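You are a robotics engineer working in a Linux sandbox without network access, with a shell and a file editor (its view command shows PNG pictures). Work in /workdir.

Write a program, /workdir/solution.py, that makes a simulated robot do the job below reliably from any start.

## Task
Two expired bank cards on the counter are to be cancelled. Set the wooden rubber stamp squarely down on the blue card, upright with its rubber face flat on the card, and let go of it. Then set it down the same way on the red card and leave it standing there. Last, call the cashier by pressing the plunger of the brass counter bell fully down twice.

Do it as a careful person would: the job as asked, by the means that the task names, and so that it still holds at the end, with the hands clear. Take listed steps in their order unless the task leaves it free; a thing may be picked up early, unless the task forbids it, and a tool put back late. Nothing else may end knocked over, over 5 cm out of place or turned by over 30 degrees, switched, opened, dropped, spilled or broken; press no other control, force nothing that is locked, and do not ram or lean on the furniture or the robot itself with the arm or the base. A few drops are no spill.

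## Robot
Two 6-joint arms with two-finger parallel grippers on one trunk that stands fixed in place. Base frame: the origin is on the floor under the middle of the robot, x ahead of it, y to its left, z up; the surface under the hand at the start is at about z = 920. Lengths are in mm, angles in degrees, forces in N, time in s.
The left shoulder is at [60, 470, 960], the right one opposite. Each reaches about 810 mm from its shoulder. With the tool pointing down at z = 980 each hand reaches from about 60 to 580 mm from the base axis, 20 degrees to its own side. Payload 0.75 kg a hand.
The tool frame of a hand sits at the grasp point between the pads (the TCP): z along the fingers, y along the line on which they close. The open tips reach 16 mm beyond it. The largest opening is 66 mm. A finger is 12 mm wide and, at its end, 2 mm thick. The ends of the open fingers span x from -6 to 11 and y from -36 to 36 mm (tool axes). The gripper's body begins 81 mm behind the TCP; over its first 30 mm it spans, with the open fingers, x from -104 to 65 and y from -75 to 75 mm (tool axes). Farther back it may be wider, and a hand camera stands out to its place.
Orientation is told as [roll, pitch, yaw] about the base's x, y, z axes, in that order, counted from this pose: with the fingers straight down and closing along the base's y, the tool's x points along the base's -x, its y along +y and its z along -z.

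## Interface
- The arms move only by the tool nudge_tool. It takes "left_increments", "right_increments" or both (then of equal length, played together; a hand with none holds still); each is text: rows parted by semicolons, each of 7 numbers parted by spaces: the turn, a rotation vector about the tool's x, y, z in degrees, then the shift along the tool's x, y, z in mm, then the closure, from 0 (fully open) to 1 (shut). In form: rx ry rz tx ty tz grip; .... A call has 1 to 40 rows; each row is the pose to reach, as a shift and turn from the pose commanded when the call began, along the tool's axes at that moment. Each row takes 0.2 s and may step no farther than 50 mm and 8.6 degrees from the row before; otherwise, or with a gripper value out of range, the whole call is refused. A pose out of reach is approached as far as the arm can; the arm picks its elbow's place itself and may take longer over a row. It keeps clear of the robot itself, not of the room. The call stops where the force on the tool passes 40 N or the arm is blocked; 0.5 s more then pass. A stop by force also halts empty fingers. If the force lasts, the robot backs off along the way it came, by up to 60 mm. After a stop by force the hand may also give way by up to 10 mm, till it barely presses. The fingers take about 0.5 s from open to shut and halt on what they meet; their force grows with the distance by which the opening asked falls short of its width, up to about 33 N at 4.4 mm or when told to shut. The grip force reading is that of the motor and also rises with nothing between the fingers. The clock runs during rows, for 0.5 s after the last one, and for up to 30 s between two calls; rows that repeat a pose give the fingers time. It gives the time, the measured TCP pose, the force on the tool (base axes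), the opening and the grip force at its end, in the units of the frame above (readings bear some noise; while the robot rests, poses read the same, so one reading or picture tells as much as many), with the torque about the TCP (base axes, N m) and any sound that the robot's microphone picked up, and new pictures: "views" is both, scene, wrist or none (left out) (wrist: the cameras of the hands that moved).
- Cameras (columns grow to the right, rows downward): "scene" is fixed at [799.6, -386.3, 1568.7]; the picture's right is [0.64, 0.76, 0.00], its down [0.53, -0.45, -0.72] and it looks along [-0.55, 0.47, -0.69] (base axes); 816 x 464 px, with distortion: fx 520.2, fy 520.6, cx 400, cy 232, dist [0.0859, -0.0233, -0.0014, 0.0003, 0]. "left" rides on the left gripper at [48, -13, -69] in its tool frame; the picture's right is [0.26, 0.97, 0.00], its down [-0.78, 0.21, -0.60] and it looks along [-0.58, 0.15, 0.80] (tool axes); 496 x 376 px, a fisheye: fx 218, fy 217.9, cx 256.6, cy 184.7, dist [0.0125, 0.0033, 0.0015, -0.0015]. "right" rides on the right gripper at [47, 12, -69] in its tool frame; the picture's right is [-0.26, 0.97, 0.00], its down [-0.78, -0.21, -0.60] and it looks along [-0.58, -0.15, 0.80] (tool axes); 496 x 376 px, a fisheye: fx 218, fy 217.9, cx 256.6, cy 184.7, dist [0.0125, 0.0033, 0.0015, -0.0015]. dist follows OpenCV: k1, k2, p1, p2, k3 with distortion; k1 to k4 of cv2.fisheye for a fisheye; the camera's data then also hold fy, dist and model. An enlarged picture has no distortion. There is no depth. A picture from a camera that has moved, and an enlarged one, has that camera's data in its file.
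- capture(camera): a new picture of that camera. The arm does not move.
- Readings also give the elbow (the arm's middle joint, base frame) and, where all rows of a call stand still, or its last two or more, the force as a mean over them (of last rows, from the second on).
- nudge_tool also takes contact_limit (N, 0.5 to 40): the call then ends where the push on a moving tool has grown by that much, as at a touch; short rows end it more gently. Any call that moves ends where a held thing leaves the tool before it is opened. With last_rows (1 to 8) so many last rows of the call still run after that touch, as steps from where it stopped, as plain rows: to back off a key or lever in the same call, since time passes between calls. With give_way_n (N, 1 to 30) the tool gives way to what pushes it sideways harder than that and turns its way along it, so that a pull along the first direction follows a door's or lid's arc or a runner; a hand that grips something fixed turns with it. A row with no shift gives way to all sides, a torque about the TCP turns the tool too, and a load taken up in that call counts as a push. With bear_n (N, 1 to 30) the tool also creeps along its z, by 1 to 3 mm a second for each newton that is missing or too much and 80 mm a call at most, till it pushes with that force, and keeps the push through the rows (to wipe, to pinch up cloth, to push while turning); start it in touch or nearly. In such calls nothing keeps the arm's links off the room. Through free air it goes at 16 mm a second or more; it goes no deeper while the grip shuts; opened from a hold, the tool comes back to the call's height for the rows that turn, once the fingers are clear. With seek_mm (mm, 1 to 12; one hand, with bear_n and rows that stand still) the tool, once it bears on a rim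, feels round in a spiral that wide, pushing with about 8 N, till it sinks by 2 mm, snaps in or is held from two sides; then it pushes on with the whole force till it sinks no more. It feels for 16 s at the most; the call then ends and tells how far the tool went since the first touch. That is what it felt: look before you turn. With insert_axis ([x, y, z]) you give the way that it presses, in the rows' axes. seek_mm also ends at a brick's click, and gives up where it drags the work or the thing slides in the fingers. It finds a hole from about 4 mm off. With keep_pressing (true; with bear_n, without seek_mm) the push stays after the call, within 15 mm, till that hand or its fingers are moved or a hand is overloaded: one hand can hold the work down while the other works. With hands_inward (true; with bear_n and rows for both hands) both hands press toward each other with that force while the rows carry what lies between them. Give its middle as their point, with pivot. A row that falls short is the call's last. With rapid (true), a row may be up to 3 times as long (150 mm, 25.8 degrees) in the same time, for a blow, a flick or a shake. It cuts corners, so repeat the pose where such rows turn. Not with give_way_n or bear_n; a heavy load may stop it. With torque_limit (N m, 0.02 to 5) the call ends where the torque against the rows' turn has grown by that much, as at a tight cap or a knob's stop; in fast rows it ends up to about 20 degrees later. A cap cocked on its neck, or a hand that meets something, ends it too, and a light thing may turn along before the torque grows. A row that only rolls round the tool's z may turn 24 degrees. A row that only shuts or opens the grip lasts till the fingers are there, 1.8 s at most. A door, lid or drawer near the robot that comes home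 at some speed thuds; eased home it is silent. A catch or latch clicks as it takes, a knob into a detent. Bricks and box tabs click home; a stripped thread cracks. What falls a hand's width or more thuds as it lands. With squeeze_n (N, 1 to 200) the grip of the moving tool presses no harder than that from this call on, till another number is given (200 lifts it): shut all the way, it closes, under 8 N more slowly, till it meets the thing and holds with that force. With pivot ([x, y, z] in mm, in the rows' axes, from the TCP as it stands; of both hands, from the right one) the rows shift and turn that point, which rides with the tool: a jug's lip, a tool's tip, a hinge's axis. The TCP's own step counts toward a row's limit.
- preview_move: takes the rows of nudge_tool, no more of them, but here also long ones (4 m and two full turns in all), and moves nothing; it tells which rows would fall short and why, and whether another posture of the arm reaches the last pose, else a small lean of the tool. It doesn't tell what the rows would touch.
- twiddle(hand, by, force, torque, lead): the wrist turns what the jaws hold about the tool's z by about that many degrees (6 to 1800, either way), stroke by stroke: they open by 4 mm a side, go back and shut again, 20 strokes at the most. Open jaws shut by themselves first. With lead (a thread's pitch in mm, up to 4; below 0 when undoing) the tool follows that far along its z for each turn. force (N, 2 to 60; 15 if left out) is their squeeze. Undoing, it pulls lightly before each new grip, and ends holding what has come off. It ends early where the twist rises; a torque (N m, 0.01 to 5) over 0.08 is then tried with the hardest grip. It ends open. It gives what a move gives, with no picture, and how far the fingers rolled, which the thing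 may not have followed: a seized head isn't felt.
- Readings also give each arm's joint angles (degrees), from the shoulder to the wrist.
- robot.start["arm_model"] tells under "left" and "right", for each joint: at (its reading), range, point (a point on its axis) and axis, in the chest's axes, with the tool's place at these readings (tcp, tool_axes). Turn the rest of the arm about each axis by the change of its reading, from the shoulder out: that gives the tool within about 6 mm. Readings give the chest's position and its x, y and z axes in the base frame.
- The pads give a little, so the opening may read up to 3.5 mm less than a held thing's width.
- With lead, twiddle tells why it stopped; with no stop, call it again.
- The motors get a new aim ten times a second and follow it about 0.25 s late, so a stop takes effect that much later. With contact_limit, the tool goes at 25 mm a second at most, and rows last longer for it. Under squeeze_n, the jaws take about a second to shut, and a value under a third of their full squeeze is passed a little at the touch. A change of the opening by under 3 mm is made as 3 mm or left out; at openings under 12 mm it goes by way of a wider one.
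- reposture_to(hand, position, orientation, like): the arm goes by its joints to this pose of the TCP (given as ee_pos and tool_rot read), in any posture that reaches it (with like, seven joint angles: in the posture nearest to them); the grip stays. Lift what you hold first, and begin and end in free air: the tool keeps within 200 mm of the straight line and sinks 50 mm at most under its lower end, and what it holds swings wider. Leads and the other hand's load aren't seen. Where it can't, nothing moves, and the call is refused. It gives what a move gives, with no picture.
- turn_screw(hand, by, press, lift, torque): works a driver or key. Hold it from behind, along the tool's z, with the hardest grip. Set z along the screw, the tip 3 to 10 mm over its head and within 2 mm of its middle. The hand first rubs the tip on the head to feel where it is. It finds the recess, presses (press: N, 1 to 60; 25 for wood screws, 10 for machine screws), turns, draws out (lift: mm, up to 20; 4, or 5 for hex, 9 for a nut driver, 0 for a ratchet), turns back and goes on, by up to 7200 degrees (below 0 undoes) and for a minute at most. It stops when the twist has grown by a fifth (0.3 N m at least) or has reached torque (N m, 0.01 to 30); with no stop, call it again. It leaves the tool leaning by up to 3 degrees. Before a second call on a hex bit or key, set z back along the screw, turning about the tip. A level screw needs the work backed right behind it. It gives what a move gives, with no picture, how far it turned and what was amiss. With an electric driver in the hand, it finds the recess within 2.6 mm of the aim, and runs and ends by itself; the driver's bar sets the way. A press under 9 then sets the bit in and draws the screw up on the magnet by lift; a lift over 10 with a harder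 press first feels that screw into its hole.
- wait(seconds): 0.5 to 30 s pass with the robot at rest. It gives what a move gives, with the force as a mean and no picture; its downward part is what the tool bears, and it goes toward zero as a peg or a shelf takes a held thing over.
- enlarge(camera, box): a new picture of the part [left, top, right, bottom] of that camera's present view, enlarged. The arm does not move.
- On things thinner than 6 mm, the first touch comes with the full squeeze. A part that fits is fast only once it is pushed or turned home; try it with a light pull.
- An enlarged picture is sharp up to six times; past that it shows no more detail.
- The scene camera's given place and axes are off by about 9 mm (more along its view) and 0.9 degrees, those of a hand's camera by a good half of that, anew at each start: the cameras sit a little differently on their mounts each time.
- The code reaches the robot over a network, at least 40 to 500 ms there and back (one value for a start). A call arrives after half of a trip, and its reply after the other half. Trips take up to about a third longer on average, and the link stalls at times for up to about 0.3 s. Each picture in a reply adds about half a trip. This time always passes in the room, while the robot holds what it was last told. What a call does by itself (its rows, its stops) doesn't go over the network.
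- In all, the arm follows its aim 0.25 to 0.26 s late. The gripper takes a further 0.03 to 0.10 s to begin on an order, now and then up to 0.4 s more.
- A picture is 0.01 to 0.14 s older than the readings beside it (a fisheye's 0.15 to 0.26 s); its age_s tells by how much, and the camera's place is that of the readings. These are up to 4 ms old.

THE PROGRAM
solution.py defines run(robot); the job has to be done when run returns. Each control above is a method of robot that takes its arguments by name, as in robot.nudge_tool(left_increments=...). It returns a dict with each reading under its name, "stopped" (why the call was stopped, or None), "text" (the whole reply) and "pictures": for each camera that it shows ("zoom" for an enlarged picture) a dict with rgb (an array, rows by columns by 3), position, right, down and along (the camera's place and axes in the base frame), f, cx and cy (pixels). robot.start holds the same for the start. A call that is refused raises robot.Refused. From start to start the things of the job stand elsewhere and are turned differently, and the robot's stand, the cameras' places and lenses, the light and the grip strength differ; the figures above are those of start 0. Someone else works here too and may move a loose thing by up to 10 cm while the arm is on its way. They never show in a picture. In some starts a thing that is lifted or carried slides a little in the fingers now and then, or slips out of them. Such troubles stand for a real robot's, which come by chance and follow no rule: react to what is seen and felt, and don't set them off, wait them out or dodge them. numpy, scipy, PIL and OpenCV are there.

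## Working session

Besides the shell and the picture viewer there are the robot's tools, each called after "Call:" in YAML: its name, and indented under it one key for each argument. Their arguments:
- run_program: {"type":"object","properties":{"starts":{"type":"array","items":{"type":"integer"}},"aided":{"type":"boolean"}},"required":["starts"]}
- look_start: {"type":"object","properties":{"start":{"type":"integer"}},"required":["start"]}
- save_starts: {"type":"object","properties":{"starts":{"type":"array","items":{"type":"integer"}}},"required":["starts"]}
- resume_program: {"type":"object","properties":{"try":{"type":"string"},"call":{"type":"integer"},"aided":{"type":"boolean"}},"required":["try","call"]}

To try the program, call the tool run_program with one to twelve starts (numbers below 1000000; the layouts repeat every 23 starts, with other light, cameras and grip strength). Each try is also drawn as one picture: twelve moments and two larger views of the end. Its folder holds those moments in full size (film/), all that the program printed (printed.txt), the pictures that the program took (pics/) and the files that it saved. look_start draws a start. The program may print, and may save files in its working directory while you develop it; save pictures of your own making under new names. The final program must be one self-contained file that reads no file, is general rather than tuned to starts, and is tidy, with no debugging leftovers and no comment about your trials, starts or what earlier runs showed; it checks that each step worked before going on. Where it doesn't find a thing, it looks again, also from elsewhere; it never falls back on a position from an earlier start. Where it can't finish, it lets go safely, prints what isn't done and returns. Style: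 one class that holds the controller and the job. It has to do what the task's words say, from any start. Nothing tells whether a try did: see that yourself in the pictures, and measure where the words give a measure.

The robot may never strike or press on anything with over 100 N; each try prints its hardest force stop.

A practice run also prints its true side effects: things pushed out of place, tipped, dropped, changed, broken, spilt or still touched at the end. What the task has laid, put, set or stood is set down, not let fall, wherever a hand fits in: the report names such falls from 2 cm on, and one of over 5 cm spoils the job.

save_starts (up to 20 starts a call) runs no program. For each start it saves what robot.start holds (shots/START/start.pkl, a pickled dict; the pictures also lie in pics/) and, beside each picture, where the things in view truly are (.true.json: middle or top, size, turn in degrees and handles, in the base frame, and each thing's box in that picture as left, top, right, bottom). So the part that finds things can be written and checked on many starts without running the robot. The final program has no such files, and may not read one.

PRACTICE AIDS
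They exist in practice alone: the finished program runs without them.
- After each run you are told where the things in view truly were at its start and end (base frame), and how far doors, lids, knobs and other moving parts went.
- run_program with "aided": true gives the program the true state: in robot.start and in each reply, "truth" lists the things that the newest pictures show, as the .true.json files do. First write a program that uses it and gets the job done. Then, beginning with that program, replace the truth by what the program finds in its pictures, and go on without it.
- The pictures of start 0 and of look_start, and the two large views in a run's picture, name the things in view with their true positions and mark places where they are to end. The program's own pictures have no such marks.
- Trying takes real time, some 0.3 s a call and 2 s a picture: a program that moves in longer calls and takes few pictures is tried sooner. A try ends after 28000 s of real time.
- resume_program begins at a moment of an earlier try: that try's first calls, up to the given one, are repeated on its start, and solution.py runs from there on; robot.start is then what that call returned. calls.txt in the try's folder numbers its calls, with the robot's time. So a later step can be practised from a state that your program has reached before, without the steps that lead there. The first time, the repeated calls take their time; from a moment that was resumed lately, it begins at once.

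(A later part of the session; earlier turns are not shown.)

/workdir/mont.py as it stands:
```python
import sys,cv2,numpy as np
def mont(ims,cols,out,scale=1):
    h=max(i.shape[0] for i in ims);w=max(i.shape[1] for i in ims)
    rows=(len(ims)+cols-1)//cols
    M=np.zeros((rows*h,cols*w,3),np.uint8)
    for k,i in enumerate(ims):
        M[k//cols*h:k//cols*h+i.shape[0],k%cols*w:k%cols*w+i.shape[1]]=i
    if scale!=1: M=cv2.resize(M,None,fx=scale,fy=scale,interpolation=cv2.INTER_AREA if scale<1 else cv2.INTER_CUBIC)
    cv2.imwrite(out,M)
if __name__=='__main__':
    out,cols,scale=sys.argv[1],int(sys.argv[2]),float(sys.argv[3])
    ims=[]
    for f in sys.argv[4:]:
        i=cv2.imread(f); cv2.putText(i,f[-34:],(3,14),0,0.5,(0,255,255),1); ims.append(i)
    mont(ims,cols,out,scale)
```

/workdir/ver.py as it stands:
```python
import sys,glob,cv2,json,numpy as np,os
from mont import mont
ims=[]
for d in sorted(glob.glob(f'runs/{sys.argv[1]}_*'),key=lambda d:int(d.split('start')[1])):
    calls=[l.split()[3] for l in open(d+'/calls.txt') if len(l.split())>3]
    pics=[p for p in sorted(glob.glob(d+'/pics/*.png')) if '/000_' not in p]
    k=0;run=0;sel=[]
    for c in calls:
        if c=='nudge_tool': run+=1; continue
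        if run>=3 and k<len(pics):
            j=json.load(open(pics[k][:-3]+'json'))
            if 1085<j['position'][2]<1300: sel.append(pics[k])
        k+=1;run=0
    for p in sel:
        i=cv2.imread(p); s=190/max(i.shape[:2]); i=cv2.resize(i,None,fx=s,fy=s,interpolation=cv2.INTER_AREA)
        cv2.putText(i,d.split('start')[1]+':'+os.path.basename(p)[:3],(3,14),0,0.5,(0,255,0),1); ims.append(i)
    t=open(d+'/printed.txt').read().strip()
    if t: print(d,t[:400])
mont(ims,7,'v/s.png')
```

View /workdir/v/s.png

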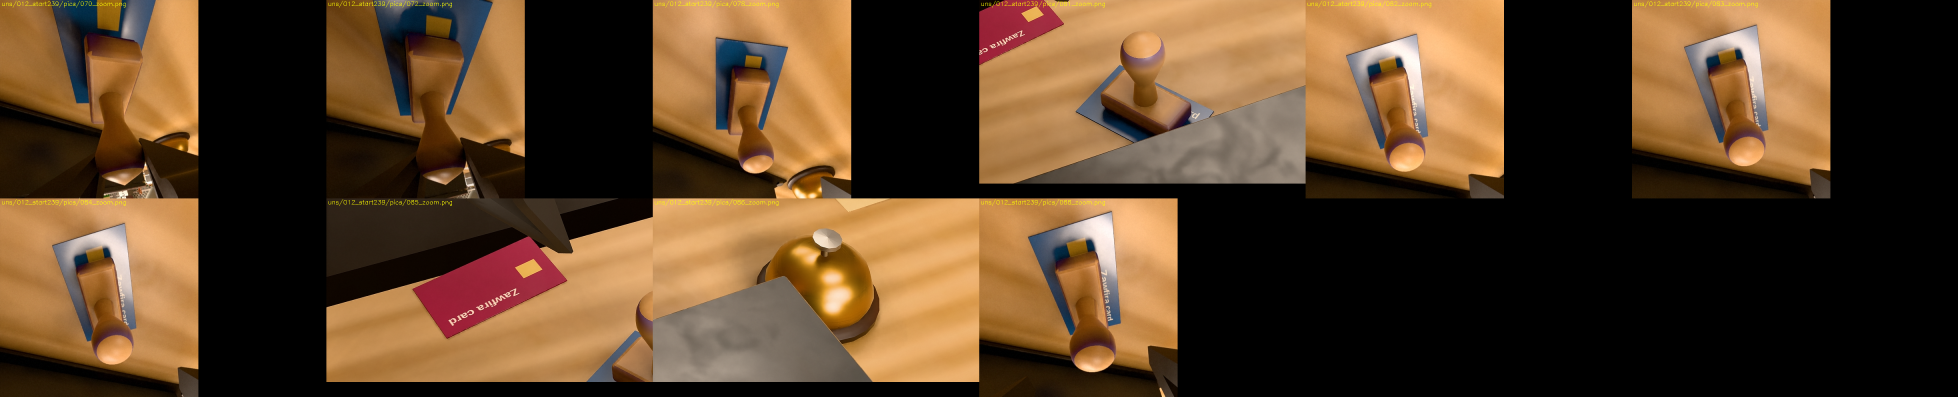

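Call:
run_program:
  starts: [242,243,244,245,246,247,248,249,250,251,252]

```text
start 242: the program ran to its end; ended at 152 s after 93 calls; force stops 0; side effects: none; picture: runs/013_start242/film.png
truly, at the start (base frame, mm): rubber stamp middle [352.0, 59.0, 959.0], turned -120.0 degrees; bank card middle [475.0, -74.0, 920.0], turned 133.0 degrees; bank card middle [415.0, -283.0, 920.0], turned -50.0 degrees; bell plunger middle [443.0, 70.0, 978.0], slid to -0.0 (shut 0.0, open 7.0); counter bell middle [443.0, 70.0, 944.0], turned 90.0 degrees; fifty banknote middle [400.0, 220.0, 921.0], its own corners [[433.0, 155.0, 920.0], [433.0, 285.0, 920.0], [367.0, 285.0, 920.0], [367.0, 155.0, 921.0]], 100% lying open
truly, at the end (base frame, mm): rubber stamp middle [416.0, -283.0, 960.0], turned 131.0 degrees; bank card middle [475.0, -74.0, 920.0], turned 133.0 degrees; bank card middle [415.0, -283.0, 920.0], turned -50.0 degrees; bell plunger middle [446.0, 67.0, 978.0], slid to -0.0 (shut 0.0, open 7.0); fifty banknote middle [400.0, 220.0, 921.0], its own corners [[433.0, 155.0, 920.0], [433.0, 285.0, 920.0], [367.0, 285.0, 920.0], [367.0, 155.0, 921.0]], 100% lying open; counter bell middle [446.0, 67.0, 944.0], turned 90.0 degrees
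truly, parts that move: bell plunger slides from 0 (shut) to 7 (open) mm: -0 at the start, -0 to 7 on the way, -0 at the end; till cash key slides from 0 (shut) to 4 (open) mm: -0 at the start, -0 to -0 on the way, -0 at the end

start 243: the program ran to its end; ended at 148 s after 96 calls; force stops 0; side effects: none; picture: runs/013_start243/film.png
truly, at the start (base frame, mm): rubber stamp middle [416.0, -144.0, 959.0], turned 139.0 degrees; bank card middle [506.0, -120.0, 920.0], turned -17.0 degrees; bank card middle [404.0, -263.0, 920.0], turned -100.0 degrees; bell plunger middle [461.0, 20.0, 978.0], slid to -0.0 (shut 0.0, open 7.0); fifty banknote middle [450.0, 170.0, 921.0], its own corners [[483.0, 105.0, 920.0], [483.0, 235.0, 920.0], [417.0, 235.0, 920.0], [417.0, 105.0, 921.0]], 100% lying open; counter bell middle [461.0, 20.0, 944.0], turned 90.0 degrees
truly, at the end (base frame, mm): rubber stamp middle [405.0, -262.0, 960.0], turned 80.0 degrees; bank card middle [506.0, -120.0, 920.0], turned -17.0 degrees; bank card middle [404.0, -263.0, 920.0], turned -100.0 degrees; bell plunger middle [464.0, 17.0, 978.0], slid to -0.0 (shut 0.0, open 7.0); fifty banknote middle [450.0, 170.0, 921.0], its own corners [[483.0, 105.0, 920.0], [483.0, 235.0, 920.0], [417.0, 235.0, 920.0], [417.0, 105.0, 921.0]], 100% lying open; counter bell middle [464.0, 17.0, 944.0], turned 90.0 degrees
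truly, parts that move: bell plunger slides from 0 (shut) to 7 (open) mm: -0 at the start, -0 to 7 on the way, -0 at the end

start 244: the program ran to its end; ended at 122 s after 96 calls; force stops 0; side effects: none; picture: runs/013_start244/film.png
truly, at the start (base frame, mm): rubber stamp middle [330.0, 128.0, 959.0], turned -92.0 degrees; bank card middle [342.0, -90.0, 920.0], turned 4.0 degrees; bank card middle [372.0, -205.0, 920.0], turned -159.0 degrees; bell plunger middle [415.0, 70.0, 978.0], slid to -0.0 (shut 0.0, open 7.0); counter bell middle [415.0, 70.0, 944.0], turned 90.0 degrees; fifty banknote middle [400.0, 220.0, 921.0], its own corners [[433.0, 155.0, 920.0], [433.0, 285.0, 920.0], [367.0, 285.0, 920.0], [367.0, 155.0, 921.0]], 100% lying open; delivery note middle [630.0, 270.0, 920.0], its own corners [[707.0, 223.0, 920.0], [700.0, 328.0, 920.0], [553.0, 317.0, 920.0], [560.0, 212.0, 920.0]], 100% lying open
truly, at the end (base frame, mm): rubber stamp middle [371.0, -205.0, 960.0], turned -160.0 degrees; bank card middle [342.0, -90.0, 920.0], turned 4.0 degrees; bank card middle [372.0, -205.0, 920.0], turned -159.0 degrees; bell plunger middle [417.0, 68.0, 978.0], slid to -0.0 (shut 0.0, open 7.0); fifty banknote middle [400.0, 220.0, 921.0], its own corners [[433.0, 155.0, 920.0], [433.0, 285.0, 920.0], [367.0, 285.0, 920.0], [367.0, 155.0, 921.0]], 100% lying open; counter bell middle [417.0, 68.0, 944.0], turned 90.0 degrees
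truly, parts that move: bell plunger slides from 0 (shut) to 7 (open) mm: -0 at the start, -0 to 7 on the way, -0 at the end

start 245: the program ran to its end; ended at 125 s after 96 calls; force stops 0; side effects: none; picture: runs/013_start245/film.png
truly, at the start (base frame, mm): rubber stamp middle [318.0, 5.0, 959.0], turned 110.0 degrees; bank card middle [349.0, -130.0, 920.0], turned 176.0 degrees; bank card middle [430.0, -266.0, 920.0], turned 105.0 degrees; bell plunger middle [420.0, 70.0, 978.0], slid to -0.0 (shut 0.0, open 7.0); fifty banknote middle [400.0, 220.0, 921.0], its own corners [[433.0, 155.0, 920.0], [433.0, 285.0, 920.0], [367.0, 285.0, 920.0], [367.0, 155.0, 921.0]], 100% lying open; price scale 1 key middle [437.0, 719.0, 1263.0], slid to -0.0 (shut 0.0, open 4.0); price scale clear key middle [454.0, 719.0, 1250.0], slid to -0.0 (shut 0.0, open 4.0); price scale 2 key middle [437.0, 740.0, 1263.0], slid to -0.0 (shut 0.0, open 4.0); price scale 0 key middle [454.0, 740.0, 1250.0], slid to -0.0 (shut 0.0, open 4.0); price scale 3 key middle [437.0, 762.0, 1263.0], slid to -0.0 (shut 0.0, open 4.0); price scale spice key middle [454.0, 762.0, 1250.0], slid to -0.0 (shut 0.0, open 4.0); counter bell middle [420.0, 70.0, 944.0], turned 90.0 degrees; price scale print key middle [454.0, 783.0, 1250.0], slid to -0.0 (shut 0.0, open 4.0); delivery note middle [630.0, 270.0, 920.0], its own corners [[707.0, 223.0, 920.0], [700.0, 328.0, 920.0], [552.0, 317.0, 920.0], [560.0, 213.0, 920.0]], 100% lying open
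truly, at the end (base frame, mm): rubber stamp middle [432.0, -266.0, 960.0], turned 104.0 degrees; bank card middle [349.0, -130.0, 920.0], turned 176.0 degrees; bank card middle [430.0, -266.0, 920.0], turned 105.0 degrees; bell plunger middle [422.0, 67.0, 978.0], slid to -0.0 (shut 0.0, open 7.0); fifty banknote middle [400.0, 220.0, 921.0], its own corners [[433.0, 155.0, 920.0], [433.0, 285.0, 920.0], [367.0, 285.0, 920.0], [367.0, 155.0, 921.0]], 100% lying open; counter bell middle [422.0, 67.0, 944.0], turned 90.0 degrees
truly, parts that move: bell plunger slides from 0 (shut) to 7 (open) mm: -0 at the start, -0 to 7 on the way, -0 at the end; price scale 1 key slides from 0 (shut) to 4 (open) mm: -0 at the start, -0 to -0 on the way, -0 at the end; price scale clear key slides from 0 (shut) to 4 (open) mm: -0 at the start, -0 to -0 on the way, -0 at the end; price scale 2 key slides from 0 (shut) to 4 (open) mm: -0 at the start, -0 to -0 on the way, -0 at the end; price scale 0 key slides from 0 (shut) to 4 (open) mm: -0 at the start, -0 to -0 on the way, -0 at the end; price scale 3 key slides from 0 (shut) to 4 (open) mm: -0 at the start, -0 to -0 on the way, -0 at the end; price scale spice key slides from 0 (shut) to 4 (open) mm: -0 at the start, -0 to -0 on the way, -0 at the end; price scale print key slides from 0 (shut) to 4 (open) mm: -0 at the start, -0 to -0 on the way, -0 at the end

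start 246: the program ran to its end; ended at 158 s after 94 calls; force stops 0; side effects: none; picture: runs/013_start246/film.png
truly, at the start (base frame, mm): rubber stamp middle [413.0, -13.0, 959.0], turned -162.0 degrees; bank card middle [433.0, -151.0, 920.0], turned 38.0 degrees; bank card middle [538.0, -165.0, 920.0], turned 120.0 degrees; bell plunger middle [488.0, 120.0, 978.0], slid to -0.0 (shut 0.0, open 7.0); counter bell middle [488.0, 120.0, 944.0], turned 90.0 degrees; fifty banknote middle [450.0, 270.0, 921.0], its own corners [[483.0, 205.0, 920.0], [483.0, 335.0, 920.0], [417.0, 335.0, 920.0], [417.0, 205.0, 921.0]], 100% lying open
truly, at the end (base frame, mm): rubber stamp middle [542.0, -165.0, 960.0], turned 120.0 degrees; bank card middle [433.0, -151.0, 920.0], turned 38.0 degrees; bank card middle [538.0, -165.0, 920.0], turned 120.0 degrees; bell plunger middle [491.0, 118.0, 978.0], slid to -0.0 (shut 0.0, open 7.0); fifty banknote middle [450.0, 270.0, 921.0], its own corners [[483.0, 205.0, 920.0], [483.0, 335.0, 920.0], [417.0, 335.0, 920.0], [417.0, 205.0, 921.0]], 100% lying open; counter bell middle [491.0, 118.0, 944.0], turned 90.0 degrees
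truly, parts that move: bell plunger slides from 0 (shut) to 7 (open) mm: -0 at the start, -0 to 7 on the way, -0 at the end; till cash key slides from 0 (shut) to 4 (open) mm: -0 at the start, -0 to -0 on the way, -0 at the end

start 247: the program ran to its end; ended at 116 s after 90 calls; force stops 0; side effects: none; picture: runs/013_start247/film.png
truly, at the start (base frame, mm): rubber stamp middle [346.0, 25.0, 959.0], turned 126.0 degrees; bank card middle [468.0, -124.0, 920.0], turned 136.0 degrees; bank card middle [392.0, -235.0, 920.0], turned 169.0 degrees; bell plunger middle [521.0, 71.0, 978.0], slid to -0.0 (shut 0.0, open 7.0); fifty banknote middle [400.0, 220.0, 921.0], its own corners [[433.0, 155.0, 920.0], [433.0, 285.0, 920.0], [367.0, 285.0, 920.0], [367.0, 155.0, 921.0]], 100% lying open; counter bell middle [521.0, 71.0, 944.0], turned 90.0 degrees; delivery note middle [630.0, 270.0, 920.0], its own corners [[707.0, 223.0, 920.0], [700.0, 328.0, 920.0], [552.0, 317.0, 920.0], [560.0, 213.0, 920.0]], 100% lying open
truly, at the end (base frame, mm): rubber stamp middle [394.0, -234.0, 960.0], turned 168.0 degrees; bank card middle [468.0, -124.0, 920.0], turned 136.0 degrees; bank card middle [392.0, -235.0, 920.0], turned 168.0 degrees; bell plunger middle [521.0, 71.0, 978.0], slid to -0.0 (shut 0.0, open 7.0); fifty banknote middle [400.0, 220.0, 921.0], its own corners [[433.0, 155.0, 920.0], [433.0, 285.0, 920.0], [367.0, 285.0, 920.0], [367.0, 155.0, 921.0]], 100% lying open; counter bell middle [521.0, 71.0, 944.0], turned 90.0 degrees
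truly, parts that move: bell plunger slides from 0 (shut) to 7 (open) mm: -0 at the start, -0 to 7 on the way, -0 at the end; till cash key slides from 0 (shut) to 4 (open) mm: -0 at the start, -0 to -0 on the way, -0 at the end

start 248: the program ran to its end; ended at 129 s after 94 calls; force stops 0; side effects: none; picture: runs/013_start248/film.png
truly, at the start (base frame, mm): rubber stamp middle [326.0, 2.0, 959.0], turned 41.0 degrees; bank card middle [502.0, -18.0, 920.0], turned 91.0 degrees; bank card middle [461.0, -229.0, 920.0], turned 135.0 degrees; bell plunger middle [429.0, 120.0, 978.0], slid to -0.0 (shut 0.0, open 7.0); counter bell middle [429.0, 120.0, 944.0], turned 90.0 degrees; fifty banknote middle [400.0, 270.0, 921.0], its own corners [[433.0, 205.0, 920.0], [433.0, 335.0, 920.0], [367.0, 335.0, 920.0], [367.0, 205.0, 921.0]], 100% lying open
truly, at the end (base frame, mm): rubber stamp middle [462.0, -230.0, 960.0], turned 134.0 degrees; bank card middle [502.0, -18.0, 920.0], turned 91.0 degrees; bank card middle [461.0, -229.0, 920.0], turned 135.0 degrees; bell plunger middle [431.0, 118.0, 978.0], slid to -0.0 (shut 0.0, open 7.0); fifty banknote middle [400.0, 270.0, 921.0], its own corners [[433.0, 205.0, 920.0], [433.0, 335.0, 920.0], [367.0, 335.0, 920.0], [367.0, 205.0, 921.0]], 100% lying open; counter bell middle [431.0, 118.0, 944.0], turned 90.0 degrees
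truly, parts that move: bell plunger slides from 0 (shut) to 7 (open) mm: -0 at the start, -0 to 7 on the way, -0 at the end; cash drawer slides from 0 (shut) to 170 (open) mm: 1 at the start, 1 to 1 on the way, 1 at the end; till void key slides from 0 (shut) to 4 (open) mm: -0 at the start, -0 to -0 on the way, -0 at the end; till cash key slides from 0 (shut) to 4 (open) mm: -0 at the start, -0 to -0 on the way, -0 at the end; till clear key slides from 0 (shut) to 4 (open) mm: -0 at the start, -0 to -0 on the way, -0 at the end; till no sale key slides from 0 (shut) to 4 (open) mm: -0 at the start, -0 to -0 on the way, -0 at the end; till 9 key slides from 0 (shut) to 4 (open) mm: -0 at the start, -0 to -0 on the way, -0 at the end; till item key slides from 0 (shut) to 4 (open) mm: -0 at the start, -0 to -0 on the way, -0 at the end

start 249: the program ran to its end; ended at 131 s after 108 calls; force stops 0; side effects: none; picture: runs/013_start249/film.png
truly, at the start (base frame, mm): rubber stamp middle [456.0, -78.0, 959.0], turned -139.0 degrees; bank card middle [392.0, -209.0, 920.0], turned -41.0 degrees; bank card middle [490.0, -302.0, 920.0], turned -176.0 degrees; bell plunger middle [428.0, 20.0, 978.0], slid to -0.0 (shut 0.0, open 7.0); counter bell middle [428.0, 20.0, 944.0], turned 90.0 degrees; fifty banknote middle [400.0, 170.0, 921.0], its own corners [[433.0, 105.0, 920.0], [433.0, 235.0, 920.0], [367.0, 235.0, 920.0], [367.0, 105.0, 921.0]], 100% lying open
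truly, at the end (base frame, mm): rubber stamp middle [490.0, -299.0, 960.0], turned -176.0 degrees; bank card middle [392.0, -209.0, 920.0], turned -41.0 degrees; bank card middle [490.0, -302.0, 920.0], turned -176.0 degrees; bell plunger middle [431.0, 17.0, 978.0], slid to -0.0 (shut 0.0, open 7.0); fifty banknote middle [400.0, 170.0, 921.0], its own corners [[433.0, 105.0, 920.0], [433.0, 235.0, 920.0], [367.0, 235.0, 920.0], [367.0, 105.0, 921.0]], 100% lying open; counter bell middle [431.0, 17.0, 944.0], turned 90.0 degrees
truly, parts that move: bell plunger slides from 0 (shut) to 7 (open) mm: -0 at the start, -0 to 7 on the way, -0 at the end; cash drawer slides from 0 (shut) to 170 (open) mm: 1 at the start, 1 to 1 on the way, 1 at the end; till void key slides from 0 (shut) to 4 (open) mm: -0 at the start, -0 to -0 on the way, -0 at the end; till cash key slides from 0 (shut) to 4 (open) mm: -0 at the start, -0 to -0 on the way, -0 at the end; till clear key slides from 0 (shut) to 4 (open) mm: -0 at the start, -0 to -0 on the way, -0 at the end; till no sale key slides from 0 (shut) to 4 (open) mm: -0 at the start, -0 to -0 on the way, -0 at the end; till 9 key slides from 0 (shut) to 4 (open) mm: -0 at the start, -0 to -0 on the way, -0 at the end; till item key slides from 0 (shut) to 4 (open) mm: -0 at the start, -0 to -0 on the way, -0 at the end

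start 250: the program ran to its end; ended at 135 s after 95 calls; force stops 0; side effects: none; picture: runs/013_start250/film.png
truly, at the start (base frame, mm): rubber stamp middle [376.0, 25.0, 959.0], turned -174.0 degrees; bank card middle [533.0, -138.0, 920.0], turned 66.0 degrees; bank card middle [444.0, -112.0, 920.0], turned 122.0 degrees; bell plunger middle [471.0, 120.0, 978.0], slid to -0.0 (shut 0.0, open 7.0); counter bell middle [471.0, 120.0, 944.0], turned 90.0 degrees; fifty banknote middle [450.0, 270.0, 921.0], its own corners [[483.0, 205.0, 920.0], [483.0, 335.0, 920.0], [417.0, 335.0, 920.0], [417.0, 205.0, 921.0]], 100% lying open
truly, at the end (base frame, mm): rubber stamp middle [445.0, -111.0, 960.0], turned -59.0 degrees; bank card middle [533.0, -138.0, 920.0], turned 66.0 degrees; bank card middle [444.0, -112.0, 920.0], turned 122.0 degrees; bell plunger middle [473.0, 118.0, 978.0], slid to -0.0 (shut 0.0, open 7.0); fifty banknote middle [450.0, 270.0, 921.0], its own corners [[483.0, 205.0, 920.0], [483.0, 335.0, 920.0], [417.0, 335.0, 920.0], [417.0, 205.0, 921.0]], 100% lying open; counter bell middle [473.0, 118.0, 944.0], turned 90.0 degrees
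truly, parts that move: bell plunger slides from 0 (shut) to 7 (open) mm: -0 at the start, -0 to 7 on the way, -0 at the end; cash drawer slides from 0 (shut) to 170 (open) mm: 1 at the start, 1 to 1 on the way, 1 at the end; till void key slides from 0 (shut) to 4 (open) mm: -0 at the start, -0 to -0 on the way, -0 at the end; till clear key slides from 0 (shut) to 4 (open) mm: -0 at the start, -0 to -0 on the way, -0 at the end; till 9 key slides from 0 (shut) to 4 (open) mm: -0 at the start, -0 to -0 on the way, -0 at the end; till 8 key slides from 0 (shut) to 4 (open) mm: -0 at the start, -0 to -0 on the way, -0 at the end; till cash key slides from 0 (shut) to 4 (open) mm: -0 at the start, -0 to -0 on the way, -0 at the end; till no sale key slides from 0 (shut) to 4 (open) mm: -0 at the start, -0 to -0 on the way, -0 at the end

start 251: the program ran to its end; ended at 120 s after 96 calls; force stops 0; side effects: none; picture: runs/013_start251/film.png
truly, at the start (base frame, mm): rubber stamp middle [323.0, -28.0, 959.0], turned -81.0 degrees; bank card middle [436.0, -106.0, 920.0], turned -69.0 degrees; bank card middle [398.0, -245.0, 920.0], turned 112.0 degrees; bell plunger middle [422.0, 20.0, 978.0], slid to -0.0 (shut 0.0, open 7.0); counter bell middle [422.0, 20.0, 944.0], turned 90.0 degrees; fifty banknote middle [400.0, 170.0, 921.0], its own corners [[433.0, 105.0, 920.0], [433.0, 235.0, 920.0], [367.0, 235.0, 920.0], [367.0, 105.0, 921.0]], 100% lying open
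truly, at the end (base frame, mm): rubber stamp middle [399.0, -241.0, 960.0], turned -68.0 degrees; bank card middle [436.0, -106.0, 920.0], turned -69.0 degrees; bank card middle [398.0, -245.0, 920.0], turned 112.0 degrees; bell plunger middle [426.0, 16.0, 978.0], slid to -0.0 (shut 0.0, open 7.0); fifty banknote middle [400.0, 170.0, 921.0], its own corners [[433.0, 105.0, 920.0], [433.0, 235.0, 920.0], [367.0, 235.0, 920.0], [367.0, 105.0, 921.0]], 100% lying open; counter bell middle [426.0, 16.0, 944.0], turned 90.0 degrees
truly, parts that move: bell plunger slides from 0 (shut) to 7 (open) mm: -0 at the start, -0 to 7 on the way, -0 at the end; till cash key slides from 0 (shut) to 4 (open) mm: -0 at the start, -0 to -0 on the way, -0 at the end; till clear key slides from 0 (shut) to 4 (open) mm: -0 at the start, -0 to -0 on the way, -0 at the end; till 9 key slides from 0 (shut) to 4 (open) mm: -0 at the start, -0 to -0 on the way, -0 at the end; till 8 key slides from 0 (shut) to 4 (open) mm: -0 at the start, -0 to -0 on the way, -0 at the end; till 7 key slides from 0 (shut) to 4 (open) mm: -0 at the start, -0 to -0 on the way, -0 at the end; till 4 key slides from 0 (shut) to 4 (open) mm: -0 at the start, -0 to -0 on the way, -0 at the end

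start 252: the program ran to its end; ended at 149 s after 90 calls; force stops 0; side effects: none; picture: runs/013_start252/film.png
truly, at the start (base frame, mm): rubber stamp middle [413.0, -83.0, 959.0], turned 77.0 degrees; bank card middle [337.0, -96.0, 920.0], turned 136.0 degrees; bank card middle [361.0, -196.0, 920.0], turned 164.0 degrees; bell plunger middle [431.0, 70.0, 978.0], slid to -0.0 (shut 0.0, open 7.0); counter bell middle [431.0, 70.0, 944.0], turned 90.0 degrees; fifty banknote middle [400.0, 220.0, 921.0], its own corners [[433.0, 155.0, 920.0], [433.0, 285.0, 920.0], [367.0, 285.0, 920.0], [367.0, 155.0, 921.0]], 100% lying open
truly, at the end (base frame, mm): rubber stamp middle [363.0, -194.0, 960.0], turned 164.0 degrees; bank card middle [337.0, -96.0, 920.0], turned 136.0 degrees; bank card middle [361.0, -196.0, 920.0], turned 164.0 degrees; bell plunger middle [432.0, 69.0, 978.0], slid to -0.0 (shut 0.0, open 7.0); fifty banknote middle [400.0, 220.0, 921.0], its own corners [[433.0, 155.0, 920.0], [433.0, 285.0, 920.0], [367.0, 285.0, 920.0], [367.0, 155.0, 921.0]], 100% lying open; counter bell middle [432.0, 69.0, 944.0], turned 90.0 degrees
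truly, parts that move: bell plunger slides from 0 (shut) to 7 (open) mm: -0 at the start, -0 to 7 on the way, -0 at the end; till cash key slides from 0 (shut) to 4 (open) mm: -0 at the start, -0 to -0 on the way, -0 at the end
```

```bash
cd /workdir && sed -i 's/1085<j/1075<j/' ver.py && python3 ver.py 013
```

```text
(no output)
```

View /workdir/v/s.png

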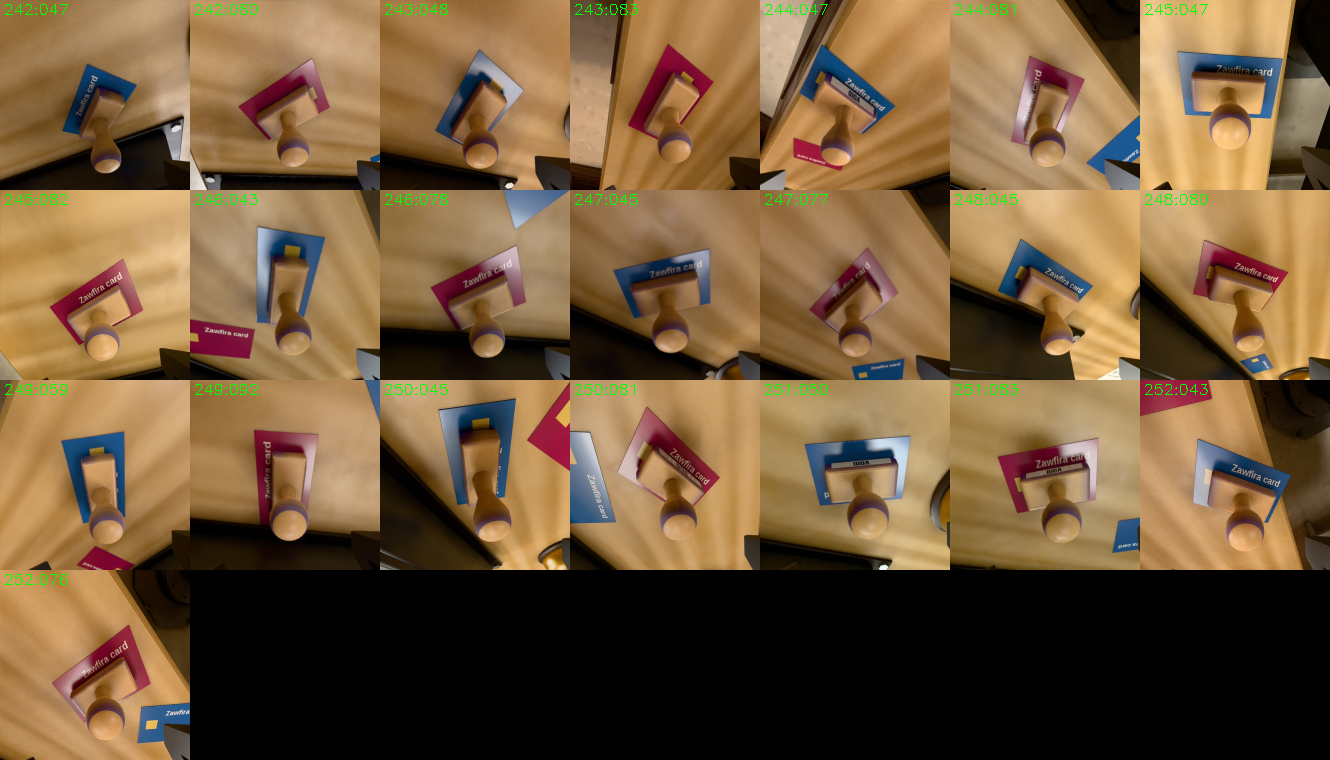

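Call:
run_program:
  starts: [1013,2777,5150,9042,17389,33333,48211,76543,120987,314159,602214,987654]

```text
start 1013: the program ran to its end; ended at 201 s after 128 calls; force stops 0; side effects: none; picture: runs/014_start1013/film.png
truly, at the start (base frame, mm): rubber stamp middle [334.0, 31.0, 959.0], turned -95.0 degrees; bank card middle [475.0, 39.0, 920.0], turned -59.0 degrees; bank card middle [370.0, -104.0, 920.0], turned 35.0 degrees; bell plunger middle [426.0, 170.0, 978.0], slid to -0.0 (shut 0.0, open 7.0); counter bell middle [426.0, 170.0, 944.0], turned 90.0 degrees; fifty banknote middle [400.0, 320.0, 921.0], its own corners [[433.0, 255.0, 920.0], [433.0, 385.0, 920.0], [367.0, 385.0, 920.0], [367.0, 255.0, 921.0]], 100% lying open; delivery note middle [630.0, 370.0, 920.0], its own corners [[707.0, 323.0, 920.0], [700.0, 428.0, 920.0], [552.0, 417.0, 920.0], [560.0, 313.0, 920.0]], 100% lying open
truly, at the end (base frame, mm): rubber stamp middle [372.0, -103.0, 960.0], turned -144.0 degrees; bank card middle [475.0, 39.0, 920.0], turned -59.0 degrees; bank card middle [370.0, -104.0, 920.0], turned 35.0 degrees; bell plunger middle [428.0, 169.0, 978.0], slid to -0.0 (shut 0.0, open 7.0); counter bell middle [428.0, 169.0, 944.0], turned 90.0 degrees
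truly, parts that move: bell plunger slides from 0 (shut) to 7 (open) mm: -0 at the start, -0 to 7 on the way, -0 at the end; cash drawer slides from 0 (shut) to 170 (open) mm: 1 at the start, 1 to 1 on the way, 1 at the end; till cash key slides from 0 (shut) to 4 (open) mm: -0 at the start, -0 to -0 on the way, -0 at the end

start 2777: the program ran to its end; ended at 118 s after 91 calls; force stops 0; side effects: none; picture: runs/014_start2777/film.png
truly, at the start (base frame, mm): rubber stamp middle [346.0, 25.0, 959.0], turned 126.0 degrees; bank card middle [468.0, -124.0, 920.0], turned 136.0 degrees; bank card middle [392.0, -235.0, 920.0], turned 169.0 degrees; bell plunger middle [521.0, 71.0, 978.0], slid to -0.0 (shut 0.0, open 7.0); fifty banknote middle [400.0, 220.0, 921.0], its own corners [[433.0, 155.0, 920.0], [433.0, 285.0, 920.0], [367.0, 285.0, 920.0], [367.0, 155.0, 921.0]], 100% lying open; counter bell middle [521.0, 71.0, 944.0], turned 90.0 degrees
truly, at the end (base frame, mm): rubber stamp middle [393.0, -235.0, 960.0], turned 168.0 degrees; bank card middle [468.0, -124.0, 920.0], turned 136.0 degrees; bank card middle [392.0, -235.0, 920.0], turned 168.0 degrees; bell plunger middle [521.0, 71.0, 978.0], slid to -0.0 (shut 0.0, open 7.0); fifty banknote middle [400.0, 220.0, 921.0], its own corners [[433.0, 155.0, 920.0], [433.0, 285.0, 920.0], [367.0, 285.0, 920.0], [367.0, 155.0, 921.0]], 100% lying open; counter bell middle [521.0, 71.0, 944.0], turned 90.0 degrees
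truly, parts that move: bell plunger slides from 0 (shut) to 7 (open) mm: -0 at the start, -0 to 7 on the way, -0 at the end; till cash key slides from 0 (shut) to 4 (open) mm: -0 at the start, -0 to -0 on the way, -0 at the end

start 5150: the program ran to its end; ended at 120 s after 99 calls; force stops 0; side effects: none; picture: runs/014_start5150/film.png
truly, at the start (base frame, mm): rubber stamp middle [323.0, -28.0, 959.0], turned -81.0 degrees; bank card middle [436.0, -106.0, 920.0], turned -69.0 degrees; bank card middle [398.0, -245.0, 920.0], turned 112.0 degrees; bell plunger middle [422.0, 20.0, 978.0], slid to -0.0 (shut 0.0, open 7.0); counter bell middle [422.0, 20.0, 944.0], turned 90.0 degrees; fifty banknote middle [400.0, 170.0, 921.0], its own corners [[433.0, 105.0, 920.0], [433.0, 235.0, 920.0], [367.0, 235.0, 920.0], [367.0, 105.0, 921.0]], 100% lying open; delivery note middle [630.0, 220.0, 920.0], its own corners [[707.0, 173.0, 920.0], [700.0, 278.0, 920.0], [553.0, 267.0, 920.0], [560.0, 162.0, 920.0]], 100% lying open
truly, at the end (base frame, mm): rubber stamp middle [398.0, -244.0, 960.0], turned -68.0 degrees; bank card middle [436.0, -106.0, 920.0], turned -69.0 degrees; bank card middle [398.0, -245.0, 920.0], turned 112.0 degrees; bell plunger middle [426.0, 17.0, 978.0], slid to -0.0 (shut 0.0, open 7.0); fifty banknote middle [400.0, 170.0, 921.0], its own corners [[433.0, 105.0, 920.0], [433.0, 235.0, 920.0], [367.0, 235.0, 920.0], [367.0, 105.0, 921.0]], 100% lying open; counter bell middle [426.0, 17.0, 944.0], turned 90.0 degrees
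truly, parts that move: bell plunger slides from 0 (shut) to 7 (open) mm: -0 at the start, -0 to 7 on the way, -0 at the end; cash drawer slides from 0 (shut) to 170 (open) mm: 1 at the start, 1 to 1 on the way, 1 at the end; till void key slides from 0 (shut) to 4 (open) mm: -0 at the start, -0 to -0 on the way, -0 at the end; till cash key slides from 0 (shut) to 4 (open) mm: -0 at the start, -0 to -0 on the way, -0 at the end

start 9042: the program ran to its end; ended at 136 s after 101 calls; force stops 0; side effects: none; picture: runs/014_start9042/film.png
truly, at the start (base frame, mm): rubber stamp middle [332.0, 40.0, 959.0], turned -109.0 degrees; bank card middle [429.0, -13.0, 920.0], turned 73.0 degrees; bank card middle [500.0, -130.0, 920.0], turned -98.0 degrees; bell plunger middle [453.0, 120.0, 978.0], slid to -0.0 (shut 0.0, open 7.0); counter bell middle [453.0, 120.0, 944.0], turned 90.0 degrees; fifty banknote middle [400.0, 270.0, 921.0], its own corners [[433.0, 205.0, 920.0], [433.0, 335.0, 920.0], [367.0, 335.0, 920.0], [367.0, 205.0, 921.0]], 100% lying open
truly, at the end (base frame, mm): rubber stamp middle [501.0, -131.0, 960.0], turned -98.0 degrees; bank card middle [429.0, -13.0, 920.0], turned 73.0 degrees; bank card middle [500.0, -130.0, 920.0], turned -98.0 degrees; bell plunger middle [455.0, 118.0, 978.0], slid to -0.0 (shut 0.0, open 7.0); fifty banknote middle [400.0, 270.0, 921.0], its own corners [[433.0, 205.0, 920.0], [433.0, 335.0, 920.0], [367.0, 335.0, 920.0], [367.0, 205.0, 921.0]], 100% lying open; counter bell middle [455.0, 118.0, 944.0], turned 90.0 degrees
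truly, parts that move: bell plunger slides from 0 (shut) to 7 (open) mm: -0 at the start, -0 to 7 on the way, -0 at the end; till cash key slides from 0 (shut) to 4 (open) mm: -0 at the start, -0 to -0 on the way, -0 at the end

start 17389: the program ran to its end; ended at 185 s after 132 calls; force stops 0; side effects: none; picture: runs/014_start17389/film.png
truly, at the start (base frame, mm): rubber stamp middle [334.0, 31.0, 959.0], turned -95.0 degrees; bank card middle [475.0, 39.0, 920.0], turned -59.0 degrees; bank card middle [370.0, -104.0, 920.0], turned 35.0 degrees; bell plunger middle [426.0, 170.0, 978.0], slid to -0.0 (shut 0.0, open 7.0); counter bell middle [426.0, 170.0, 944.0], turned 90.0 degrees; fifty banknote middle [400.0, 320.0, 921.0], its own corners [[433.0, 255.0, 920.0], [433.0, 385.0, 920.0], [367.0, 385.0, 920.0], [367.0, 255.0, 921.0]], 100% lying open; delivery note middle [630.0, 370.0, 920.0], its own corners [[707.0, 323.0, 920.0], [700.0, 428.0, 920.0], [553.0, 417.0, 920.0], [560.0, 312.0, 920.0]], 100% lying open
truly, at the end (base frame, mm): rubber stamp middle [371.0, -104.0, 960.0], turned -145.0 degrees; bank card middle [475.0, 39.0, 920.0], turned -59.0 degrees; bank card middle [370.0, -104.0, 920.0], turned 35.0 degrees; bell plunger middle [426.0, 170.0, 978.0], slid to -0.0 (shut 0.0, open 7.0); counter bell middle [426.0, 170.0, 944.0], turned 90.0 degrees
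truly, parts that move: bell plunger slides from 0 (shut) to 7 (open) mm: -0 at the start, -0 to 7 on the way, -0 at the end; cash drawer slides from 0 (shut) to 170 (open) mm: 1 at the start, 1 to 1 on the way, 1 at the end; till void key slides from 0 (shut) to 4 (open) mm: -0 at the start, -0 to -0 on the way, -0 at the end; till cash key slides from 0 (shut) to 4 (open) mm: -0 at the start, -0 to -0 on the way, -0 at the end; till clear key slides from 0 (shut) to 4 (open) mm: -0 at the start, -0 to -0 on the way, -0 at the end; till 9 key slides from 0 (shut) to 4 (open) mm: -0 at the start, -0 to -0 on the way, -0 at the end; till no sale key slides from 0 (shut) to 4 (open) mm: -0 at the start, -0 to -0 on the way, -0 at the end; till item key slides from 0 (shut) to 4 (open) mm: -0 at the start, -0 to -0 on the way, -0 at the end

start 33333: the program ran to its end; ended at 155 s after 91 calls; force stops 0; side effects: none; picture: runs/014_start33333/film.png
truly, at the start (base frame, mm): rubber stamp middle [369.0, -23.0, 959.0], turned -126.0 degrees; bank card middle [477.0, -47.0, 920.0], turned 21.0 degrees; bank card middle [410.0, -118.0, 920.0], turned 177.0 degrees; bell plunger middle [525.0, 74.0, 978.0], slid to -0.0 (shut 0.0, open 7.0); fifty banknote middle [400.0, 220.0, 921.0], its own corners [[433.0, 155.0, 920.0], [433.0, 285.0, 920.0], [367.0, 285.0, 920.0], [367.0, 155.0, 921.0]], 100% lying open; counter bell middle [525.0, 74.0, 944.0], turned 90.0 degrees
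truly, at the end (base frame, mm): rubber stamp middle [411.0, -117.0, 960.0], turned 177.0 degrees; bank card middle [477.0, -47.0, 920.0], turned 22.0 degrees; bank card middle [410.0, -118.0, 920.0], turned 177.0 degrees; bell plunger middle [527.0, 72.0, 978.0], slid to -0.0 (shut 0.0, open 7.0); fifty banknote middle [400.0, 220.0, 921.0], its own corners [[433.0, 155.0, 920.0], [433.0, 285.0, 920.0], [367.0, 285.0, 920.0], [367.0, 155.0, 921.0]], 100% lying open; counter bell middle [527.0, 72.0, 944.0], turned 90.0 degrees
truly, parts that move: bell plunger slides from 0 (shut) to 7 (open) mm: -0 at the start, -0 to 7 on the way, -0 at the end; till cash key slides from 0 (shut) to 4 (open) mm: -0 at the start, -0 to -0 on the way, -0 at the end

start 48211: the program ran to its end; ended at 122 s after 104 calls; force stops 0; side effects: none; picture: runs/014_start48211/film.png
truly, at the start (base frame, mm): rubber stamp middle [332.0, 40.0, 959.0], turned -109.0 degrees; bank card middle [429.0, -13.0, 920.0], turned 73.0 degrees; bank card middle [500.0, -130.0, 920.0], turned -98.0 degrees; bell plunger middle [453.0, 120.0, 978.0], slid to -0.0 (shut 0.0, open 7.0); counter bell middle [453.0, 120.0, 944.0], turned 90.0 degrees; fifty banknote middle [400.0, 270.0, 921.0], its own corners [[433.0, 205.0, 920.0], [433.0, 335.0, 920.0], [367.0, 335.0, 920.0], [367.0, 205.0, 921.0]], 100% lying open
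truly, at the end (base frame, mm): rubber stamp middle [501.0, -129.0, 960.0], turned -99.0 degrees; bank card middle [429.0, -13.0, 920.0], turned 73.0 degrees; bank card middle [500.0, -130.0, 920.0], turned -98.0 degrees; bell plunger middle [455.0, 118.0, 978.0], slid to -0.0 (shut 0.0, open 7.0); fifty banknote middle [400.0, 270.0, 921.0], its own corners [[433.0, 205.0, 920.0], [433.0, 335.0, 920.0], [367.0, 335.0, 920.0], [367.0, 205.0, 921.0]], 100% lying open; counter bell middle [455.0, 118.0, 944.0], turned 90.0 degrees
truly, parts that move: bell plunger slides from 0 (shut) to 7 (open) mm: -0 at the start, -0 to 7 on the way, -0 at the end; till void key slides from 0 (shut) to 4 (open) mm: -0 at the start, -0 to -0 on the way, -0 at the end; till cash key slides from 0 (shut) to 4 (open) mm: -0 at the start, -0 to -0 on the way, -0 at the end; till clear key slides from 0 (shut) to 4 (open) mm: -0 at the start, -0 to -0 on the way, -0 at the end; till 9 key slides from 0 (shut) to 4 (open) mm: -0 at the start, -0 to -0 on the way, -0 at the end; till no sale key slides from 0 (shut) to 4 (open) mm: -0 at the start, -0 to -0 on the way, -0 at the end; till item key slides from 0 (shut) to 4 (open) mm: -0 at the start, -0 to -0 on the way, -0 at the end; till 8 key slides from 0 (shut) to 4 (open) mm: -0 at the start, -0 to -0 on the way, -0 at the end

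start 76543: the program ran to its end; ended at 138 s after 94 calls; force stops 0; side effects: none; picture: runs/014_start76543/film.png
truly, at the start (base frame, mm): rubber stamp middle [413.0, -83.0, 959.0], turned 77.0 degrees; bank card middle [337.0, -96.0, 920.0], turned 136.0 degrees; bank card middle [361.0, -196.0, 920.0], turned 164.0 degrees; bell plunger middle [431.0, 70.0, 978.0], slid to -0.0 (shut 0.0, open 7.0); counter bell middle [431.0, 70.0, 944.0], turned 90.0 degrees; fifty banknote middle [400.0, 220.0, 921.0], its own corners [[433.0, 155.0, 920.0], [433.0, 285.0, 920.0], [367.0, 285.0, 920.0], [367.0, 155.0, 921.0]], 100% lying open
truly, at the end (base frame, mm): rubber stamp middle [363.0, -194.0, 960.0], turned 164.0 degrees; bank card middle [337.0, -96.0, 920.0], turned 136.0 degrees; bank card middle [361.0, -196.0, 920.0], turned 164.0 degrees; bell plunger middle [434.0, 67.0, 978.0], slid to -0.0 (shut 0.0, open 7.0); fifty banknote middle [400.0, 220.0, 921.0], its own corners [[433.0, 155.0, 920.0], [433.0, 285.0, 920.0], [367.0, 285.0, 920.0], [367.0, 155.0, 921.0]], 100% lying open; counter bell middle [434.0, 67.0, 944.0], turned 90.0 degrees
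truly, parts that move: bell plunger slides from 0 (shut) to 7 (open) mm: -0 at the start, -0 to 7 on the way, -0 at the end; till cash key slides from 0 (shut) to 4 (open) mm: -0 at the start, -0 to -0 on the way, -0 at the end

start 120987: the program ran to its end; ended at 180 s after 99 calls; force stops 0; side effects: none; picture: runs/014_start120987/film.png
truly, at the start (base frame, mm): rubber stamp middle [315.0, 100.0, 959.0], turned 90.0 degrees; bank card middle [474.0, -80.0, 920.0], turned -53.0 degrees; bank card middle [427.0, -187.0, 920.0], turned 25.0 degrees; bell plunger middle [415.0, 170.0, 978.0], slid to -0.0 (shut 0.0, open 7.0); counter bell middle [415.0, 170.0, 944.0], turned 90.0 degrees; fifty banknote middle [400.0, 320.0, 921.0], its own corners [[433.0, 255.0, 920.0], [433.0, 385.0, 920.0], [367.0, 385.0, 920.0], [367.0, 255.0, 921.0]], 100% lying open
truly, at the end (base frame, mm): rubber stamp middle [425.0, -184.0, 960.0], turned -155.0 degrees; bank card middle [474.0, -80.0, 920.0], turned -53.0 degrees; bank card middle [427.0, -187.0, 920.0], turned 24.0 degrees; bell plunger middle [415.0, 170.0, 978.0], slid to -0.0 (shut 0.0, open 7.0); fifty banknote middle [400.0, 320.0, 921.0], its own corners [[433.0, 255.0, 920.0], [433.0, 385.0, 920.0], [367.0, 385.0, 920.0], [367.0, 255.0, 921.0]], 100% lying open; counter bell middle [415.0, 170.0, 944.0], turned 90.0 degrees
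truly, parts that move: bell plunger slides from 0 (shut) to 7 (open) mm: -0 at the start, -0 to 7 on the way, -0 at the end; till cash key slides from 0 (shut) to 4 (open) mm: -0 at the start, -0 to -0 on the way, -0 at the end

start 314159: the program ran to its end; ended at 129 s after 102 calls; force stops 0; side effects: none; picture: runs/014_start314159/film.png
truly, at the start (base frame, mm): rubber stamp middle [379.0, 105.0, 959.0], turned 137.0 degrees; bank card middle [357.0, -11.0, 920.0], turned 80.0 degrees; bank card middle [366.0, -228.0, 920.0], turned -53.0 degrees; bell plunger middle [512.0, 120.0, 978.0], slid to -0.0 (shut 0.0, open 7.0); fifty banknote middle [400.0, 270.0, 921.0], its own corners [[433.0, 205.0, 920.0], [433.0, 335.0, 920.0], [367.0, 335.0, 920.0], [367.0, 205.0, 921.0]], 100% lying open; counter bell middle [512.0, 120.0, 944.0], turned 90.0 degrees
truly, at the end (base frame, mm): rubber stamp middle [369.0, -229.0, 960.0], turned 127.0 degrees; bank card middle [357.0, -11.0, 920.0], turned 80.0 degrees; bank card middle [366.0, -228.0, 920.0], turned -53.0 degrees; bell plunger middle [515.0, 118.0, 978.0], slid to -0.0 (shut 0.0, open 7.0); fifty banknote middle [400.0, 270.0, 921.0], its own corners [[433.0, 205.0, 920.0], [433.0, 335.0, 920.0], [367.0, 335.0, 920.0], [367.0, 205.0, 921.0]], 100% lying open; counter bell middle [515.0, 118.0, 944.0], turned 90.0 degrees
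truly, parts that move: bell plunger slides from 0 (shut) to 7 (open) mm: -0 at the start, -0 to 7 on the way, -0 at the end; till cash key slides from 0 (shut) to 4 (open) mm: -0 at the start, -0 to -0 on the way, -0 at the end

start 602214: the program ran to its end; ended at 118 s after 94 calls; force stops 0; side effects: none; picture: runs/014_start602214/film.png
truly, at the start (base frame, mm): rubber stamp middle [329.0, 21.0, 959.0], turned -88.0 degrees; bank card middle [436.0, -84.0, 920.0], turned -169.0 degrees; bank card middle [403.0, -181.0, 920.0], turned 45.0 degrees; bell plunger middle [419.0, 120.0, 978.0], slid to -0.0 (shut 0.0, open 7.0); counter bell middle [419.0, 120.0, 944.0], turned 90.0 degrees; fifty banknote middle [400.0, 270.0, 921.0], its own corners [[433.0, 205.0, 920.0], [433.0, 335.0, 920.0], [367.0, 335.0, 920.0], [367.0, 205.0, 921.0]], 100% lying open
truly, at the end (base frame, mm): rubber stamp middle [404.0, -181.0, 960.0], turned -135.0 degrees; bank card middle [436.0, -83.0, 920.0], turned -169.0 degrees; bank card middle [403.0, -181.0, 920.0], turned 45.0 degrees; bell plunger middle [421.0, 118.0, 978.0], slid to -0.0 (shut 0.0, open 7.0); fifty banknote middle [400.0, 270.0, 921.0], its own corners [[433.0, 205.0, 920.0], [433.0, 335.0, 920.0], [367.0, 335.0, 920.0], [367.0, 205.0, 921.0]], 100% lying open; counter bell middle [421.0, 118.0, 944.0], turned 90.0 degrees
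truly, parts that move: bell plunger slides from 0 (shut) to 7 (open) mm: -0 at the start, -0 to 7 on the way, -0 at the end; cash drawer slides from 0 (shut) to 170 (open) mm: 1 at the start, 1 to 1 on the way, 1 at the end; till void key slides from 0 (shut) to 4 (open) mm: -0 at the start, -0 to -0 on the way, -0 at the end; till clear key slides from 0 (shut) to 4 (open) mm: -0 at the start, -0 to -0 on the way, -0 at the end; till 9 key slides from 0 (shut) to 4 (open) mm: -0 at the start, -0 to -0 on the way, -0 at the end; till 8 key slides from 0 (shut) to 4 (open) mm: -0 at the start, -0 to -0 on the way, -0 at the end; till cash key slides from 0 (shut) to 4 (open) mm: -0 at the start, -0 to -0 on the way, -0 at the end; till no sale key slides from 0 (shut) to 4 (open) mm: -0 at the start, -0 to -0 on the way, -0 at the end

start 987654: the program ran to its end; ended at 222 s after 136 calls; force stops 0; side effects: none; picture: runs/014_start987654/film.png
truly, at the start (base frame, mm): rubber stamp middle [440.0, 59.0, 959.0], turned -88.0 degrees; bank card middle [462.0, -116.0, 920.0], turned -35.0 degrees; bank card middle [499.0, -314.0, 920.0], turned 155.0 degrees; bell plunger middle [529.0, 70.0, 978.0], slid to -0.0 (shut 0.0, open 7.0); counter bell middle [529.0, 70.0, 944.0], turned 90.0 degrees; fifty banknote middle [500.0, 220.0, 921.0], its own corners [[533.0, 155.0, 920.0], [533.0, 285.0, 920.0], [467.0, 285.0, 920.0], [467.0, 155.0, 921.0]], 100% lying open
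truly, at the end (base frame, mm): rubber stamp middle [501.0, -313.0, 960.0], turned -25.0 degrees; bank card middle [462.0, -116.0, 920.0], turned -34.0 degrees; bank card middle [499.0, -314.0, 920.0], turned 155.0 degrees; bell plunger middle [532.0, 67.0, 978.0], slid to -0.0 (shut 0.0, open 7.0); fifty banknote middle [500.0, 220.0, 921.0], its own corners [[533.0, 155.0, 920.0], [533.0, 285.0, 920.0], [467.0, 285.0, 920.0], [467.0, 155.0, 921.0]], 100% lying open; counter bell middle [532.0, 67.0, 944.0], turned 90.0 degrees
truly, parts that move: bell plunger slides from 0 (shut) to 7 (open) mm: -0 at the start, -0 to 7 on the way, -0 at the end
```

```bash
cd /workdir && python3 ver.py 014
```

```text
(no output)
```

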